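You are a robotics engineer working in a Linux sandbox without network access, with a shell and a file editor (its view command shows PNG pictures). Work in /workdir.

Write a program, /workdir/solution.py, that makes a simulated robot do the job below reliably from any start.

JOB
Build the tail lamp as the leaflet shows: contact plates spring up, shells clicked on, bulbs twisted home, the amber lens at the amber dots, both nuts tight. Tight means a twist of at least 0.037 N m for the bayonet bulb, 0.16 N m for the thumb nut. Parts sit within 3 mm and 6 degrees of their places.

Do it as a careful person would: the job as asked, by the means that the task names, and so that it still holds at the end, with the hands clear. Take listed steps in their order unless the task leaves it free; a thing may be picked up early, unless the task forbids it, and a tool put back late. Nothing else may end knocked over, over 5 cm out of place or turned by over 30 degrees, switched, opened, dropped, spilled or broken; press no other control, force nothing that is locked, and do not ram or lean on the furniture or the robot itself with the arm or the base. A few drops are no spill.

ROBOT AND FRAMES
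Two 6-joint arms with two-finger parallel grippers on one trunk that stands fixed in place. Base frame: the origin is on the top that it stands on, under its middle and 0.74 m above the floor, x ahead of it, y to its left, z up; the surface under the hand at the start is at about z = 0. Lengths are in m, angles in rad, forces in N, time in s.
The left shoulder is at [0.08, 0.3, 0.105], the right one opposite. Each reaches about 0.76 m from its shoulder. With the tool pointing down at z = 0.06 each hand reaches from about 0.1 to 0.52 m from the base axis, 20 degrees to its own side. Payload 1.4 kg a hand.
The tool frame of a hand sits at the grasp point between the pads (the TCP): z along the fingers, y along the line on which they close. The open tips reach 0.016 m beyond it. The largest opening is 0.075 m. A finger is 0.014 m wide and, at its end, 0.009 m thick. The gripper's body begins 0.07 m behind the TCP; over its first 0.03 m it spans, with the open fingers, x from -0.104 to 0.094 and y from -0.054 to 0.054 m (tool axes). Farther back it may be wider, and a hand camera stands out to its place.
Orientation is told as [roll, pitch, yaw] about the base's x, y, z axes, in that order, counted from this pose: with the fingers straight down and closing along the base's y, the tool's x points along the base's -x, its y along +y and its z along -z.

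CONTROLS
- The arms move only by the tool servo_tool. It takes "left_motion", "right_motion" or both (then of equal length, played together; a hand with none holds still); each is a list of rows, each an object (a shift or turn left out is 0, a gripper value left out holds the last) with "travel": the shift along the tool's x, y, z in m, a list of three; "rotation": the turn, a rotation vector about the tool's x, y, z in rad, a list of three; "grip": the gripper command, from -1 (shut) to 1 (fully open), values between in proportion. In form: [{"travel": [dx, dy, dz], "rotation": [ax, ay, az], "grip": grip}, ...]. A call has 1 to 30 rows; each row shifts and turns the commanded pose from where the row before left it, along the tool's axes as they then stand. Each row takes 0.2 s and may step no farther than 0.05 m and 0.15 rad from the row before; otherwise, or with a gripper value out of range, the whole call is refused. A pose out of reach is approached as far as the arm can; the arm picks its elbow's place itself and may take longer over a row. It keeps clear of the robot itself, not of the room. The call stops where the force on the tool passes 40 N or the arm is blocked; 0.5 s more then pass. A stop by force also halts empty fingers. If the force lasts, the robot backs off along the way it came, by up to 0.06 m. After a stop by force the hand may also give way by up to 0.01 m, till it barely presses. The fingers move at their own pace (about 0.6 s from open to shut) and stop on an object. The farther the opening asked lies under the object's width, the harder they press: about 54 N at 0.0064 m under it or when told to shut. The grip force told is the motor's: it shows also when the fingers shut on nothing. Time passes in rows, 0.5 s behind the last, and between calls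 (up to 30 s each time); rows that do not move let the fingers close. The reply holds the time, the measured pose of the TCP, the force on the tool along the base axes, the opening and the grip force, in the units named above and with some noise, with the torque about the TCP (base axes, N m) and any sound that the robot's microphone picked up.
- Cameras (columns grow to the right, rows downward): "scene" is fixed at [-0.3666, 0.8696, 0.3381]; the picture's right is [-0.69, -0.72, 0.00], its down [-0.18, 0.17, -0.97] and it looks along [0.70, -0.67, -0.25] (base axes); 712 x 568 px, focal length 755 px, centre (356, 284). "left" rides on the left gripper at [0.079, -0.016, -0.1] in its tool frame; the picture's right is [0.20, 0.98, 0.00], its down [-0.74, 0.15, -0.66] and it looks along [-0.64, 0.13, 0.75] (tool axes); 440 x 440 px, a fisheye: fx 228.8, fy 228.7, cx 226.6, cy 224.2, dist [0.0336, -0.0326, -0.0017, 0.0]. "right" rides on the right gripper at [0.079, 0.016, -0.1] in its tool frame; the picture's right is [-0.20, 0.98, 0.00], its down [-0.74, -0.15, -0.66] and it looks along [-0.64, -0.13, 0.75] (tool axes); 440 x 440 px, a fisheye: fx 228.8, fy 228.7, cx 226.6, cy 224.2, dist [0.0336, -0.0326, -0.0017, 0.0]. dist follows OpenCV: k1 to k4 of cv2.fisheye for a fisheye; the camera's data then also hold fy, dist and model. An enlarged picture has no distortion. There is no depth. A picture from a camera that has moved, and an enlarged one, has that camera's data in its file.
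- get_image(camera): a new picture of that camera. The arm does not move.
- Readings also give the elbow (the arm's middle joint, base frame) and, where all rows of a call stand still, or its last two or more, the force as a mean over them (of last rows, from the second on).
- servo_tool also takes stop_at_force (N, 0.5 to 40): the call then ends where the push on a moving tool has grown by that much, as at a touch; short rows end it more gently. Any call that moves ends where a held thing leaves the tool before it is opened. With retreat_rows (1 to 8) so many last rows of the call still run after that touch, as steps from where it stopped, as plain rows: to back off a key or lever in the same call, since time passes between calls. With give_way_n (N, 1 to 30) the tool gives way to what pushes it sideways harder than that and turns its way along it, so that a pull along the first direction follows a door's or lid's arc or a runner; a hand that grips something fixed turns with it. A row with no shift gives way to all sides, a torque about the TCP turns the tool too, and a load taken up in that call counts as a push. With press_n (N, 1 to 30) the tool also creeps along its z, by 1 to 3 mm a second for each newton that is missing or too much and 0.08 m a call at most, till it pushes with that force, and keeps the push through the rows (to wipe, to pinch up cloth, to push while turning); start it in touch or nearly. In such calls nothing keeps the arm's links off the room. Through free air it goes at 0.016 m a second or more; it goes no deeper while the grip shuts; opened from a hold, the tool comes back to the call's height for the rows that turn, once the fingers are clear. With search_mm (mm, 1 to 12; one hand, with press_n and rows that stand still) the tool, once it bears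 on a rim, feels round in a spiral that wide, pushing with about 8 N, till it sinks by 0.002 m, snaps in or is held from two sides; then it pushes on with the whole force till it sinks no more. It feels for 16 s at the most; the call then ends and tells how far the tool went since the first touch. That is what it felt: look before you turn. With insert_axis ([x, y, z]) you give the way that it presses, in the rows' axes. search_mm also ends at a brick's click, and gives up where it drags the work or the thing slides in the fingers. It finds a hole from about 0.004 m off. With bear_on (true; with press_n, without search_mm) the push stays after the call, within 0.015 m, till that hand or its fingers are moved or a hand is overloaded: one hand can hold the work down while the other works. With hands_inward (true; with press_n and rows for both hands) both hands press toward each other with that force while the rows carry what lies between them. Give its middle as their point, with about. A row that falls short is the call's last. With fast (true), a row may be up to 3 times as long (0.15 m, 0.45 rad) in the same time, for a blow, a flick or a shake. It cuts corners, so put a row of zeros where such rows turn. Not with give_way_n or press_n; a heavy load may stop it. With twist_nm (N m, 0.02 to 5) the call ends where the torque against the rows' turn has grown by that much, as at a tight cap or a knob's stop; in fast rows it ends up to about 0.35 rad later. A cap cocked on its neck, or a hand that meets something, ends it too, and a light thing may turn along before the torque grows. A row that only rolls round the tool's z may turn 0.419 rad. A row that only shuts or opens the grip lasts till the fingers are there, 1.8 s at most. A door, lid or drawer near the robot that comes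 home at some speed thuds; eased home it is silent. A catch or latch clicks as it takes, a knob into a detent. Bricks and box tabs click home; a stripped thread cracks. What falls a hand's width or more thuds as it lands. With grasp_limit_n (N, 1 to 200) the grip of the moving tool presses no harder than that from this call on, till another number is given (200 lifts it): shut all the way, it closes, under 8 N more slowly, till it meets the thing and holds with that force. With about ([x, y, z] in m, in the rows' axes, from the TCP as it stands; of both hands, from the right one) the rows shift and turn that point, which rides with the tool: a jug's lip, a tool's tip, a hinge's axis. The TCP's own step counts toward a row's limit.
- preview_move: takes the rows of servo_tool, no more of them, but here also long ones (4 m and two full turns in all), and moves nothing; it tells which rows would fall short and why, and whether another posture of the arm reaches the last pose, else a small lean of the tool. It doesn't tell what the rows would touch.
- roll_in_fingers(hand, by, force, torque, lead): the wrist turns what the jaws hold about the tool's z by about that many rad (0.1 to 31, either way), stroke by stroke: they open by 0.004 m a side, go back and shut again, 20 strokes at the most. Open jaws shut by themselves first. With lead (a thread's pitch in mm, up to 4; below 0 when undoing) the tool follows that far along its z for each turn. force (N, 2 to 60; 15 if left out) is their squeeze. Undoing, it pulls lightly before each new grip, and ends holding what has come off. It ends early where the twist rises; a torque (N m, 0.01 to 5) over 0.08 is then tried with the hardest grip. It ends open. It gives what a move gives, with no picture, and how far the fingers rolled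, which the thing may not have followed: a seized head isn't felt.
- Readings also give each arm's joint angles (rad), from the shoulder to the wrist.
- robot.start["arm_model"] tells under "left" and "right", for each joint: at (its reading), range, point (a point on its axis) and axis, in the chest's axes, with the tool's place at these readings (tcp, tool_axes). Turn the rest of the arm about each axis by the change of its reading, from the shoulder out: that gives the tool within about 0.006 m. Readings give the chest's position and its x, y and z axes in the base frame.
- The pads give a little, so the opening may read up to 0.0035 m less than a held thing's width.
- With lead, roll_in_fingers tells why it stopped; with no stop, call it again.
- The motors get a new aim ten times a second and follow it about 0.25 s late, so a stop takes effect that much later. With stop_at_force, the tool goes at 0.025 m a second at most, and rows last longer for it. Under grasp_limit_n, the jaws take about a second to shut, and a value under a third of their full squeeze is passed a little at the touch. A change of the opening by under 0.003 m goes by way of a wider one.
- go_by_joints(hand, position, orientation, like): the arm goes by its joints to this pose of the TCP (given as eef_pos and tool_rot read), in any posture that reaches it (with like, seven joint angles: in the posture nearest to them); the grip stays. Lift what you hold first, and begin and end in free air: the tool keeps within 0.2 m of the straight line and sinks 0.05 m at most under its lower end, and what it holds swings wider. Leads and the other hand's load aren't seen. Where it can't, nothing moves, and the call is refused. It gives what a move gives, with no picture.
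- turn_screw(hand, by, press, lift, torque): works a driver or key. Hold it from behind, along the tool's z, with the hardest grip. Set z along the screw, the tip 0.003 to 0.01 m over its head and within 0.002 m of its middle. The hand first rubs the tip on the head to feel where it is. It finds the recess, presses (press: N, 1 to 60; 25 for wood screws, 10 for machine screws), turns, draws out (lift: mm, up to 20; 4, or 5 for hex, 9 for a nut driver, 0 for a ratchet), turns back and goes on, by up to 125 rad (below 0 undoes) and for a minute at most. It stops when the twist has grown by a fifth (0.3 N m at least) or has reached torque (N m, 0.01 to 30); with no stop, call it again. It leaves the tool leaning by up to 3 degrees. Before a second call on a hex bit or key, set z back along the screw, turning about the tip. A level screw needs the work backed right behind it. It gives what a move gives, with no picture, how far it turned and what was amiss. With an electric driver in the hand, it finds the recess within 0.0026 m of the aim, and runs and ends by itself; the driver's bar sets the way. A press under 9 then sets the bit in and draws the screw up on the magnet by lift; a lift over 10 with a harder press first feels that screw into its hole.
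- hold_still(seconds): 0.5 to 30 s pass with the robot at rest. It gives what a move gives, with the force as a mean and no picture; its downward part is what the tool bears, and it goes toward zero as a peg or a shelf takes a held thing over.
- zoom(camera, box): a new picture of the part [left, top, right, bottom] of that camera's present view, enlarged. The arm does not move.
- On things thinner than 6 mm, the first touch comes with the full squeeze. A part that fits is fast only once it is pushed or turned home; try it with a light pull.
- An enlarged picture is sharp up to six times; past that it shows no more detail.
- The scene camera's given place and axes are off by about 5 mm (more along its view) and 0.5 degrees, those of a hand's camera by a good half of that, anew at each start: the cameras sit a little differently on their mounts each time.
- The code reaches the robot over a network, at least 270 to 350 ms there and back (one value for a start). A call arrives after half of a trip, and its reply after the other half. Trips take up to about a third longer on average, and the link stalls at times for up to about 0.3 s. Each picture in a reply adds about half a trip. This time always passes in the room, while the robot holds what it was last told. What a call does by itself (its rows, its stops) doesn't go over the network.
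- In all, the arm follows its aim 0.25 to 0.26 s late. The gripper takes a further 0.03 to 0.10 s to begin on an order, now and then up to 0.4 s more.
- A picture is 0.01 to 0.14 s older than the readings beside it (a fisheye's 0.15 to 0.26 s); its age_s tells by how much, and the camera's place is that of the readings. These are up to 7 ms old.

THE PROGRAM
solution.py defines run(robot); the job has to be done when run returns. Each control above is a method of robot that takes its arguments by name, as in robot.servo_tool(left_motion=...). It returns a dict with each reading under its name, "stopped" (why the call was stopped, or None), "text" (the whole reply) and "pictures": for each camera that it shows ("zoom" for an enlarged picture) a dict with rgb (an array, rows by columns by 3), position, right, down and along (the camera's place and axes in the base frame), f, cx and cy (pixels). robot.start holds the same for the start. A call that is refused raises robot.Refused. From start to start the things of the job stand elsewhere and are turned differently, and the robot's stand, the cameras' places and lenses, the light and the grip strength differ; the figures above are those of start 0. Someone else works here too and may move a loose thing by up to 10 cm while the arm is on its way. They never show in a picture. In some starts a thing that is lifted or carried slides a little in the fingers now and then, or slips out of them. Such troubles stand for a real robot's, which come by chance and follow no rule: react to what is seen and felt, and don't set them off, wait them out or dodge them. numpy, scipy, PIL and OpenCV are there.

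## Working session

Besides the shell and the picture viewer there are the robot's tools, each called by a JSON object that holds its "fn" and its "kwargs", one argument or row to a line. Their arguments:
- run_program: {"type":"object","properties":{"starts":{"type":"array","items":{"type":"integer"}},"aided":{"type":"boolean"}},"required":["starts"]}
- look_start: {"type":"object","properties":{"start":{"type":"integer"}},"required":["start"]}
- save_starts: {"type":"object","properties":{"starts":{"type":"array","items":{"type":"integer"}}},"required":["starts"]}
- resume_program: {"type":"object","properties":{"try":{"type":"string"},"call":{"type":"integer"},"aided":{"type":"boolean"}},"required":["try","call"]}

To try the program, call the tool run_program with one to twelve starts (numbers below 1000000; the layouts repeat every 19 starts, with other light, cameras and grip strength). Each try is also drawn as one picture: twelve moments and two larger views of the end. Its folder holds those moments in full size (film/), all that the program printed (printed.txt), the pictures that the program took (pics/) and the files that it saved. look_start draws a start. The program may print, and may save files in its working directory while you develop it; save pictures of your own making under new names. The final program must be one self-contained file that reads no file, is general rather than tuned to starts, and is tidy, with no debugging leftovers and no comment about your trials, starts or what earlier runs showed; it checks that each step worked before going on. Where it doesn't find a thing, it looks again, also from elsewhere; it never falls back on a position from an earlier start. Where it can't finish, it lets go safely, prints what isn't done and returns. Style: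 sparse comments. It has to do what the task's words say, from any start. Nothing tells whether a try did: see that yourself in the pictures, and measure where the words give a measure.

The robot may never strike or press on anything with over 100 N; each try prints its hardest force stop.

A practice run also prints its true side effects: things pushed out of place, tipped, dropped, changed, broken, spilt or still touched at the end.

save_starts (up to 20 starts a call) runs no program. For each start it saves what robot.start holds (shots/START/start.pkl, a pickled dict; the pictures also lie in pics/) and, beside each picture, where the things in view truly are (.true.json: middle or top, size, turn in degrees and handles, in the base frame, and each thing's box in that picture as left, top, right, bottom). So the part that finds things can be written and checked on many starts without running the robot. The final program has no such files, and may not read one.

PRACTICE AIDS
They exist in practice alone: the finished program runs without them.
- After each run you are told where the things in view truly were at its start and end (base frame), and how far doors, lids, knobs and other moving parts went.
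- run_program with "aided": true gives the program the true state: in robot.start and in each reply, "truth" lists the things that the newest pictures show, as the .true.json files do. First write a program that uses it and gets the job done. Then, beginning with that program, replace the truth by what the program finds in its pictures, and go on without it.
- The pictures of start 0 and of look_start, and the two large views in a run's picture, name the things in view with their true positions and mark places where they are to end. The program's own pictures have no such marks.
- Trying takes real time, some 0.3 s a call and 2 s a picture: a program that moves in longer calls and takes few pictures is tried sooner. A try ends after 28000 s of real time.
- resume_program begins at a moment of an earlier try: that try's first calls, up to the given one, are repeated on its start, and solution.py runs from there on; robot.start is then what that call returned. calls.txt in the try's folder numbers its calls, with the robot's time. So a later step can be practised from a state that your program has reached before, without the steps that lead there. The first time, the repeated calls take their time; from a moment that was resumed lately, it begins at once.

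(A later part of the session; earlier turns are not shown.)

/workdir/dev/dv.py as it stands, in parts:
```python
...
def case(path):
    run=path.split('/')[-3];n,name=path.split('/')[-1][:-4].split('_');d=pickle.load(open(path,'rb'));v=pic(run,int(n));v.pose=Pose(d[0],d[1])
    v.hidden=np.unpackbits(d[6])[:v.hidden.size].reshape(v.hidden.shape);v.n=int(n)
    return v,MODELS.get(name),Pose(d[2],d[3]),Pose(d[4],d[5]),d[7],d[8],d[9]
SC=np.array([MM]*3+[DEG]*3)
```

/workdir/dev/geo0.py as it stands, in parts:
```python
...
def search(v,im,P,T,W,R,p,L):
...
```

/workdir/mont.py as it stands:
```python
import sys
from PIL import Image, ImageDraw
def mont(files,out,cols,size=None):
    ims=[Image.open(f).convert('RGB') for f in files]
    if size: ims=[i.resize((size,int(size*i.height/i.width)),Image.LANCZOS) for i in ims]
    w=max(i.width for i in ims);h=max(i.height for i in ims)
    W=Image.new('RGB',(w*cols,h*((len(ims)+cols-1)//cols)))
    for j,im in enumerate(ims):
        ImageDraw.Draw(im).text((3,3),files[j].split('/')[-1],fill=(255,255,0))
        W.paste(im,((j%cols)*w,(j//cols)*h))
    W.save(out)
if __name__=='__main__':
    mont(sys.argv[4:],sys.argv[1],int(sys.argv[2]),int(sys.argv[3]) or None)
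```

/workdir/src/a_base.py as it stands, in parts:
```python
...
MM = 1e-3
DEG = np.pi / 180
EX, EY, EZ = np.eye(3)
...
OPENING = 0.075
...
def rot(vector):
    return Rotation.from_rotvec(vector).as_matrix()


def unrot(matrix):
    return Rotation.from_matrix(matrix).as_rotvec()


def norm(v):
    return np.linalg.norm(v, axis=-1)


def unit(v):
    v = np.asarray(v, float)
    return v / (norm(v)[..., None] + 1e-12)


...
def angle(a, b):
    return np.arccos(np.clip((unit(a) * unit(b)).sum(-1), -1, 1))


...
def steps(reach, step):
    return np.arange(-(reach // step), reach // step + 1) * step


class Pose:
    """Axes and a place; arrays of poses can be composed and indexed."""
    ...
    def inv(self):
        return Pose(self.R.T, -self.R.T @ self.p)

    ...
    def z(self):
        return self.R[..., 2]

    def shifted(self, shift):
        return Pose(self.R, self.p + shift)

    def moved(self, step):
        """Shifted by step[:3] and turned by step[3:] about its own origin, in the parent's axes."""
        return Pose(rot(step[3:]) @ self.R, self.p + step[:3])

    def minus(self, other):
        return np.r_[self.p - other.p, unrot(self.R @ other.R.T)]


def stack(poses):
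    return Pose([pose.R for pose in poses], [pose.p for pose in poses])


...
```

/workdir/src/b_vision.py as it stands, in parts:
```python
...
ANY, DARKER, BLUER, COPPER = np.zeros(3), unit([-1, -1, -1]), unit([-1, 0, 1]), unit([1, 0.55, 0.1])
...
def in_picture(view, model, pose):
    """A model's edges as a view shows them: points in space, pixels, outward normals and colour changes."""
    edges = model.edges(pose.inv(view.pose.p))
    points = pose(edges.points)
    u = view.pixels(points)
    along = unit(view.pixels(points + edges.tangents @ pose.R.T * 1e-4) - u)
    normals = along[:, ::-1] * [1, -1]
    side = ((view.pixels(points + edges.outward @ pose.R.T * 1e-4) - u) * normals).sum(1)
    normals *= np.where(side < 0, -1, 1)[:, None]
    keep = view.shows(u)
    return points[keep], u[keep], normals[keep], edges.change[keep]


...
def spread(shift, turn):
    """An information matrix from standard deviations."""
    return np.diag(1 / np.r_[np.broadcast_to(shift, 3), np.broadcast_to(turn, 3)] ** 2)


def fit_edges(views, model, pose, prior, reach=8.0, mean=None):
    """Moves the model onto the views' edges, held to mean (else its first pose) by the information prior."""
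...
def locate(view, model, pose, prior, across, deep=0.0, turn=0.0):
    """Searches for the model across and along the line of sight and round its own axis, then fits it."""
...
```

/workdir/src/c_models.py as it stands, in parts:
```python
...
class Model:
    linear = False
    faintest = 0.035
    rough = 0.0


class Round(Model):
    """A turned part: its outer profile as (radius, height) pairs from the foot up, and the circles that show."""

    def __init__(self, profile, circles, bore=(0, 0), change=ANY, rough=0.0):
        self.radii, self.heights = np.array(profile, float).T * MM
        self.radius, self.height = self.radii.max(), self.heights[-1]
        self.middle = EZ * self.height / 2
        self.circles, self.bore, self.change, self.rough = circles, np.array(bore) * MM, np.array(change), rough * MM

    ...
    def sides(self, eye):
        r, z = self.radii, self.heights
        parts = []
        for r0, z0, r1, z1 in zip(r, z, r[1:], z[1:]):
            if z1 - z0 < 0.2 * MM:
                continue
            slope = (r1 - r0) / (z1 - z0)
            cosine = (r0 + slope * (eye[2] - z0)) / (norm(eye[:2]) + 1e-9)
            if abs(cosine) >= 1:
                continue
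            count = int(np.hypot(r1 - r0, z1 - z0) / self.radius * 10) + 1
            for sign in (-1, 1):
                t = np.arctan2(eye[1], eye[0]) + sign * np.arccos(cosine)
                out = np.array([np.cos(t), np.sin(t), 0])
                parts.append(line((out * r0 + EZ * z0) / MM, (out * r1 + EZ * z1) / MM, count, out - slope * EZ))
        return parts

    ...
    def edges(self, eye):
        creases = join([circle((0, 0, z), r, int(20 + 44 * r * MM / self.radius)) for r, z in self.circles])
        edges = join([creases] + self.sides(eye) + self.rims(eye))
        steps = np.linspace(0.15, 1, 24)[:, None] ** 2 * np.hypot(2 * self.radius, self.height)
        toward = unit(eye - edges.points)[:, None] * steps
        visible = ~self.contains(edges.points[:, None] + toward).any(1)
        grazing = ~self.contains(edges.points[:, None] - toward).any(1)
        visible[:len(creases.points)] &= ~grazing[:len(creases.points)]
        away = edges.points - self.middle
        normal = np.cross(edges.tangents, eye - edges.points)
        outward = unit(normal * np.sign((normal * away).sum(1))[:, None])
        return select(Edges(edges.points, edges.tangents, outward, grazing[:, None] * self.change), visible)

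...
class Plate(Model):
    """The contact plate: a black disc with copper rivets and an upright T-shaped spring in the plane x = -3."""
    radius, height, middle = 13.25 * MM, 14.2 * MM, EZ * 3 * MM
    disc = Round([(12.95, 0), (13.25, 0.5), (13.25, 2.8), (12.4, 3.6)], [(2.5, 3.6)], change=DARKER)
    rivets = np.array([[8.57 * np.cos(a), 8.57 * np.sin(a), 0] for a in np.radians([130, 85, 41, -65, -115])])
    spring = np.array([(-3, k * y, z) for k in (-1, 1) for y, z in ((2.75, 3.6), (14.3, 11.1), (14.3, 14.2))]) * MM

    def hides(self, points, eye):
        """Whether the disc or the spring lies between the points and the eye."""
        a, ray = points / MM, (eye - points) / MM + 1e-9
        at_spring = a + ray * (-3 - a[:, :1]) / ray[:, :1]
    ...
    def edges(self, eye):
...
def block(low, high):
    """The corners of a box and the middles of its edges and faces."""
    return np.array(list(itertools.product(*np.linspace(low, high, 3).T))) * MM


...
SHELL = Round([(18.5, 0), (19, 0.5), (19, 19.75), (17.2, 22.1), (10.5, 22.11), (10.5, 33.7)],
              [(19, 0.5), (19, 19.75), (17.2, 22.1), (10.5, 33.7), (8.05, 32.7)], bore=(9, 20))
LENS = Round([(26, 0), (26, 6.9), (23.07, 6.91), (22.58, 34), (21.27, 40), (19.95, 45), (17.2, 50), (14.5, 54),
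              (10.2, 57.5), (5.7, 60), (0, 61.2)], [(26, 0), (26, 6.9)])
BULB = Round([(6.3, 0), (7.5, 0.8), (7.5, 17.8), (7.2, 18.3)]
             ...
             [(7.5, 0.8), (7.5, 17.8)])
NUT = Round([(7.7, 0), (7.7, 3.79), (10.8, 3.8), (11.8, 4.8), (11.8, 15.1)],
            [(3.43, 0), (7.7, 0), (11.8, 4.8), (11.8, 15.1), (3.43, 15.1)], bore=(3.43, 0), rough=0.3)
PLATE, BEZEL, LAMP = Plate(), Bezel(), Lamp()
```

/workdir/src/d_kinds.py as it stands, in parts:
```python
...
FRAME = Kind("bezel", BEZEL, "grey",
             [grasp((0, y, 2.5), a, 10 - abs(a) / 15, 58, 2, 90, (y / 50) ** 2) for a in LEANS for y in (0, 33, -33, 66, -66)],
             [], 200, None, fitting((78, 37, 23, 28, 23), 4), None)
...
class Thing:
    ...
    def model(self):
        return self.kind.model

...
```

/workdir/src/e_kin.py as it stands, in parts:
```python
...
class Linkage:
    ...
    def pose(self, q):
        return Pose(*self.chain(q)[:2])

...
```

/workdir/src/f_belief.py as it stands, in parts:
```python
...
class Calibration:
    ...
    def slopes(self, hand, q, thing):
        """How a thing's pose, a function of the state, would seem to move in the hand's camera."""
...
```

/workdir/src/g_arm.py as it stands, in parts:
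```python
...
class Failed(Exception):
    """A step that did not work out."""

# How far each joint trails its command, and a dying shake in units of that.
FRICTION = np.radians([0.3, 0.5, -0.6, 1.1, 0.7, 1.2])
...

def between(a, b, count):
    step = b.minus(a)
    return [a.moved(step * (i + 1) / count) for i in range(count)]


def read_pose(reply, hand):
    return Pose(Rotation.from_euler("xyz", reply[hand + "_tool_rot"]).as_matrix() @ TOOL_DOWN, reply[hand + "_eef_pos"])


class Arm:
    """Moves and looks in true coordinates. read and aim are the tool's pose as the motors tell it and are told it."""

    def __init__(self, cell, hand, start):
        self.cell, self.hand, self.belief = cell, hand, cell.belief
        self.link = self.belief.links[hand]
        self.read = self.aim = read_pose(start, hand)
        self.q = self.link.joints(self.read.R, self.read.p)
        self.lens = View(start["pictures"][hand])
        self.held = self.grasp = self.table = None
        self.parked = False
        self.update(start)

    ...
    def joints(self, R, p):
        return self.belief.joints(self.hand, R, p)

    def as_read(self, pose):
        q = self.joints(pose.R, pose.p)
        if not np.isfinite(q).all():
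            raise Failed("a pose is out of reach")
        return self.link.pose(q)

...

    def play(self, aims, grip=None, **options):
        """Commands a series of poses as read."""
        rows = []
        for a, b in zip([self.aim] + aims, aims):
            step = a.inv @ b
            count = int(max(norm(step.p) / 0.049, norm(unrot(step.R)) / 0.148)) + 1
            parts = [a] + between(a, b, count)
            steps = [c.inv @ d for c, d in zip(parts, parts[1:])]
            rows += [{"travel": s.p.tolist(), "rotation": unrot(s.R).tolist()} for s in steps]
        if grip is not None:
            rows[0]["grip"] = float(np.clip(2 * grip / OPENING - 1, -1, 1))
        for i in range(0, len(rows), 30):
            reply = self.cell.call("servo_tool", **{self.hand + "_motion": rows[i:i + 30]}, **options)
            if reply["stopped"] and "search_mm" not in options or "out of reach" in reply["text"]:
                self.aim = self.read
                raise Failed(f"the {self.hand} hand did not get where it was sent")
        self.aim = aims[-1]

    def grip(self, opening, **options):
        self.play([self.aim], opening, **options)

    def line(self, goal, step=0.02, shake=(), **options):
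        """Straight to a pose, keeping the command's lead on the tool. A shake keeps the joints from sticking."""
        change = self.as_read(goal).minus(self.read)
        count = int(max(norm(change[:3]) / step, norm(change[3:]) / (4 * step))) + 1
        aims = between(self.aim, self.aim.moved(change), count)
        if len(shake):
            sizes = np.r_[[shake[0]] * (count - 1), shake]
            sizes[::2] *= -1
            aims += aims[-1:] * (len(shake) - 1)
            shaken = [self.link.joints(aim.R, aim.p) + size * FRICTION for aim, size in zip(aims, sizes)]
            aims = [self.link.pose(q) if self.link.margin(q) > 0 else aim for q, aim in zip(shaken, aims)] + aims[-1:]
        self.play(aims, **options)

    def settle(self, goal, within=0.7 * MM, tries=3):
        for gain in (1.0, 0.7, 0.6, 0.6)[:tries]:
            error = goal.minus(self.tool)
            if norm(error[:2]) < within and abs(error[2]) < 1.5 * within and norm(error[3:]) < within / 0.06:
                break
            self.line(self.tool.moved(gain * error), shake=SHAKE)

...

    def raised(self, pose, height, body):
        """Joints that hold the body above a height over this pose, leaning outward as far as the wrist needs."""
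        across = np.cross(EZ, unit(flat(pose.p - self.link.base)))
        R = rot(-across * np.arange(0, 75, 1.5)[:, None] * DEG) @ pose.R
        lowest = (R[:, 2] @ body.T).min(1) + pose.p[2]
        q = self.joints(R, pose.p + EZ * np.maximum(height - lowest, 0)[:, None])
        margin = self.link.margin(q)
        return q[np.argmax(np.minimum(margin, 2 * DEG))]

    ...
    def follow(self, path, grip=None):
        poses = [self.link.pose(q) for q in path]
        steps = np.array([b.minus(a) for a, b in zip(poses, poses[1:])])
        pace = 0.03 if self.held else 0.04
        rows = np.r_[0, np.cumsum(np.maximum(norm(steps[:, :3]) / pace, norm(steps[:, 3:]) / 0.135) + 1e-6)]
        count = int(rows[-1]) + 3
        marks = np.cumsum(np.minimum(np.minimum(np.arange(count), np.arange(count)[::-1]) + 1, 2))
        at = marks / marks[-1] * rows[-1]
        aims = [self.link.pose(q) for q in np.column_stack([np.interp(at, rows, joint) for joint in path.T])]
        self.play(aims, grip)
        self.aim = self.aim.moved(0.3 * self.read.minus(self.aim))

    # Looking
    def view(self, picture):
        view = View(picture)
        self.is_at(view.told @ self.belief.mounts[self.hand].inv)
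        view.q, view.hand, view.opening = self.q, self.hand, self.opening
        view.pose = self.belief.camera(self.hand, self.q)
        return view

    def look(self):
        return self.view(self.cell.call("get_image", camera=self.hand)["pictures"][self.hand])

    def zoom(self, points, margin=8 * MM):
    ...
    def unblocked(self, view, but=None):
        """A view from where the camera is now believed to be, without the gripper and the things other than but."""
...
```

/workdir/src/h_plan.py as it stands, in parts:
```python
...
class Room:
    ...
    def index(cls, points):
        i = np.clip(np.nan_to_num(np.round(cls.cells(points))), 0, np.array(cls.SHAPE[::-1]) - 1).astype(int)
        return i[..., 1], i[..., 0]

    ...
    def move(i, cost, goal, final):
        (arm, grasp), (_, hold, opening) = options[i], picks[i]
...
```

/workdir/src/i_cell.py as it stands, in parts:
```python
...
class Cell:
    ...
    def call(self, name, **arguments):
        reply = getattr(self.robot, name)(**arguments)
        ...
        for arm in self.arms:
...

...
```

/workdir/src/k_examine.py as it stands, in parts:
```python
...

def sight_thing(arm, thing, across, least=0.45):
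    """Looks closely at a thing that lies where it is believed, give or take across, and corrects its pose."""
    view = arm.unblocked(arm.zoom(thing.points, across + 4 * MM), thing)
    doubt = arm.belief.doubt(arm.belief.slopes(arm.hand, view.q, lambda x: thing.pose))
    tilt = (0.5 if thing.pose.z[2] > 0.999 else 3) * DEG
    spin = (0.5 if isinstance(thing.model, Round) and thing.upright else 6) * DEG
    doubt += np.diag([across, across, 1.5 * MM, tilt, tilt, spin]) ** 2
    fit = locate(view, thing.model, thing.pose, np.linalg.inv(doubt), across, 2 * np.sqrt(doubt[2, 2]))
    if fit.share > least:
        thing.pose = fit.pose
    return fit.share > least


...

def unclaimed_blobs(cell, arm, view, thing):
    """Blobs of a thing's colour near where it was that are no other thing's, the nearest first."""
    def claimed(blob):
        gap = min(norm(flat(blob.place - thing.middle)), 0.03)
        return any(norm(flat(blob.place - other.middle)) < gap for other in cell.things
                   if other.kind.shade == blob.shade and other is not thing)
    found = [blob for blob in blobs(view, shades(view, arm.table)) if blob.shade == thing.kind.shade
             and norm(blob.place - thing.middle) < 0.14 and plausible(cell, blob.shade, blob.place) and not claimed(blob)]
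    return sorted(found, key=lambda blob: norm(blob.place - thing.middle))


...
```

```bash
cd /workdir && cp -r src old/src_025
cat dev/m27.py; python3 - <<'E'
import re
p='/workdir/src/b_vision.py';s=open(p).read()
s=s.replace("""    edges = model.edges(pose.inv(view.pose.p))
    points = pose(edges.points)
""","""    edges = model.edges(pose.inv(view.pose.p))
    points = pose(edges.points * model.scale)
""")
open(p,'w').write(s)
p='/workdir/src/c_models.py';s=open(p).read()
s=s.replace("""    rough = 0.0


class Round""","""    rough = 0.0
    scale = 1.0


class Round""")
s=s.replace("""change=ANY, rough=0.0):""","""change=ANY, rough=0.0, scale=1.0):""")
s=s.replace("""        self.middle = EZ * self.height / 2
""","""        self.middle, self.scale = EZ * self.height / 2, scale
""")
s=s.replace("""        r, z = self.radii, self.heights
        parts = []
        for r0""","""        r, z = self.radii + self.rough, self.heights
        parts = []
        for r0""")
s=s.replace("radius, height, middle = 13.25 * MM, 14.2 * MM, EZ * 3 * MM","radius, height, middle, scale = 13.25 * MM, 14.2 * MM, EZ * 3 * MM, 0.978")
s=s.replace("(8.05, 32.7)], bore=(9, 20))","(8.05, 32.7)], bore=(9, 20), scale=0.987)")
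s=s.replace("[(26, 0), (26, 6.9)])","[(26, 0), (26, 6.9)], scale=1.005)")
s=s.replace("""(10.8, 3.8), (11.8, 4.8), (11.8, 15.1)],
            [(3.43, 0), (7.7, 0), (11.8, 4.8), (11.8, 15.1), (3.43, 15.1)], bore=(3.43, 0), rough=0.3)""","""(10.6, 3.8), (11.6, 4.8), (11.6, 15.1)],
            [(3.43, 0), (7.7, 0), (11.6, 4.8), (11.6, 15.1), (3.43, 15.1)], bore=(3.43, 0), rough=0.35)""")
open(p,'w').write(s)
E
python3 dev/m34.py 023; python3 - <<'E'
exec(open('/workdir/dev/dv.py').read())
import os
os.chdir('/workdir')
for r,n in (('023_start12',600),('023_start12',605),('023_start12',609),('023_start6',554),('023_start6',560),('023_start6',564),('023_start6',567)):
    v,m,p,*_=case(f'runs/{r}/fit/{n}_nut.pkl');f=fit_edges([v],NUT,p,spread(5*MM,5*DEG),8);print(r,n,f.share,f.pose.minus(p)/SC,'tilt',angle(f.pose.z,EZ)/DEG)
E
```

```text
exec(open('/workdir/dev/off.py').read())
import time,os
LAMPS={0:(36,10),1:(36,15),2:(36,-30),3:(26,15),4:(31,25),5:(36,10),6:(31,20),7:(31,-25),8:(36,0),9:(36,-10),10:(36,5),11:(36,-30),12:(36,-20),13:(36,-30),14:(36,-20),15:(36,5),16:(36,15),17:(31,20),18:(36,-20)}
def world(st):
    cell=Cell(start(st));tr=truth(st)
    if os.path.exists(f'/tmp/map{st+19}.pkl'): cell.fixtures,cell.bare=pickle.load(open(f'/tmp/map{st+19}.pkl','rb'))[:2]
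    else: cell.bare[:]=True
    cell.belief.x[:2]=np.array(LAMPS[st])/100
    for t in tr:
        c=np.array(t['centre'])
        if t['name']=='tail lamp back': cell.belief.x[:2]=c[:2]
        if t['name'] in NAMED:
            k=NAMED[t['name']];yaw=t['yaw']+(90 if k is FRAME else 0);th=Thing(k,Pose(rot(EZ*yaw*DEG),[c[0],c[1],max(t['foot_top_z'][0],0)]));th.tilt=t['tilt'];cell.things.append(th)
    return cell
if __name__=='__main__':
  for st in map(int,sys.argv[1:]):
    cell=world(st);out=[];t0=time.time()
    for kind,ys in ((CONTACT,SOCKETS),(SOCKET,SOCKETS),(LIGHT,SOCKETS),(AMBER,[66]),(RED,[0]),(WHITE,[-66]),(FRAME,[0]),(THUMB,STUDS)):
        for y in ys:
            seat=cell.seat(kind,y);c=[t for t in cell.things if t.kind is kind and t.seat is None]
            if not c: out.append(kind.name[:2]+'?');cell.things.append(Thing(kind,seat));cell.things[-1].seat=y;continue
            th=min(c,key=lambda t:norm(t.middle-seat.p));s=kind.name[:2]+':'
            for n in range(4):
                room=cell.room(th);m=plan(cell.arms,room,th,seat,cell.spots(room,th))
                s+=m.arm.hand[0]+'%d'%round(angle(m.hold.z,-EZ)/DEG)+('(%.0f)'%m.cost if m.cost>=5 else '')
                th.pose=m.goal
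                if m.final or np.isinf(m.cost): break
                s+='>'
            th.pose=seat;th.seat=y;out.append(s)
    print(st,np.int32(cell.belief.x[:2]/MM),'%.0fs'%(time.time()-t0),' '.join(out),flush=True)
nearer% side up | X Y Z | tilt-to-eye tilt-side true-tilt share
('bezel', 'LEFT') 2 [ 0.71 -0.75  0.32  0.75  0.3   1.01  0.06 -0.95  0.    0.67] sd [0.1 0.8 0.2 0.7 0.9 0.1 0.4 0.3]
('bulb', 'LEFT') 10 [-0.52 -0.02  1.    1.36 -0.08 -0.49  0.52  0.12  0.    0.63] sd [0.5 0.8 0.4 0.4 0.6 0.9 1.3 1.1]
('bulb', 'look') 22 [-0.22  0.35  0.51  0.28  0.59 -0.06  0.33  0.31  1.5   0.67] sd [1.7 1.1 1.3 1.5 1.7 1.8 1.3 1.6]
('lens', 'LEFT') 9 [ 0.68  0.35 -0.71 -0.48  0.04  0.18 -0.13 -0.22  0.    0.56] sd [0.5 0.7 0.8 0.8 0.7 1.2 1.2 0.8]
('lens', 'look') 18 [-0.25  0.04 -0.54  0.27  0.16 -0.34 -0.82 -0.65  1.    0.67] sd [1.8 0.5 0.7 1.1 1.1 2.1 1.2 1.4]
('nut', 'look') 6 [-1.12 -1.2  -1.82 -0.38 -1.46 -2.18  0.44  0.87  3.5   0.81] sd [0.6 0.7 0.4 0.4 0.9 0.6 0.4 0.6]
('plate', 'LEFT') 11 [-3.58 -0.15  1.12  2.3  -0.17 -4.1  -0.48  0.12  0.    0.33] sd [1.8 0.9 0.8 2.  0.8 2.3 0.8 1.5]
('plate', 'look') 24 [-1.5  -0.05 -0.19  1.23 -0.05 -1.72 -0.98  0.38  1.    0.34] sd [1.9 1.6 1.5 1.5 1.6 2.5 1.8 1.2]
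('shell', 'LEFT') 12 [-0.31  0.05 -0.17  0.37 -0.01 -0.46  0.27  0.    0.    0.84] sd [0.5 0.8 0.6 0.7 0.5 0.8 1.  0.8]
('shell', 'look') 24 [-0.05 -0.23 -0.92 -0.38  0.23 -0.57 -0.93 -0.06  1.    0.9 ] sd [0.9 0.7 0.7 0.9 0.8 1.2 0.6 0.9]
023_start12 600 0.9432624113475178 [-0.78  3.46  4.43  2.21 -0.55 -0.01] tilt 2.552429586887602
023_start12 605 0.9504950495049505 [-0.42  1.26  1.82  0.21  0.21  0.  ] tilt 2.1618741908874646
023_start12 609 0.93 [ 0.61 -0.72  1.38  0.07  0.32 -0.  ] tilt 0.4726491002595319
023_start6 554 0.8794326241134752 [-0.67  0.83  1.77 -0.49  0.06  0.  ] tilt 0.5661357618460756
023_start6 560 0.9811320754716981 [-0.93  1.23  2.07  0.6   0.01 -0.02] tilt 3.0575478095201585
023_start6 564 0.9622641509433962 [ 0.84 -0.79  1.58 -0.05  0.21 -0.  ] tilt 0.9864559566246249
023_start6 567 0.9339622641509434 [ 0.75 -0.59  1.31  0.29  0.1   0.  ] tilt 0.046214773582387514
```

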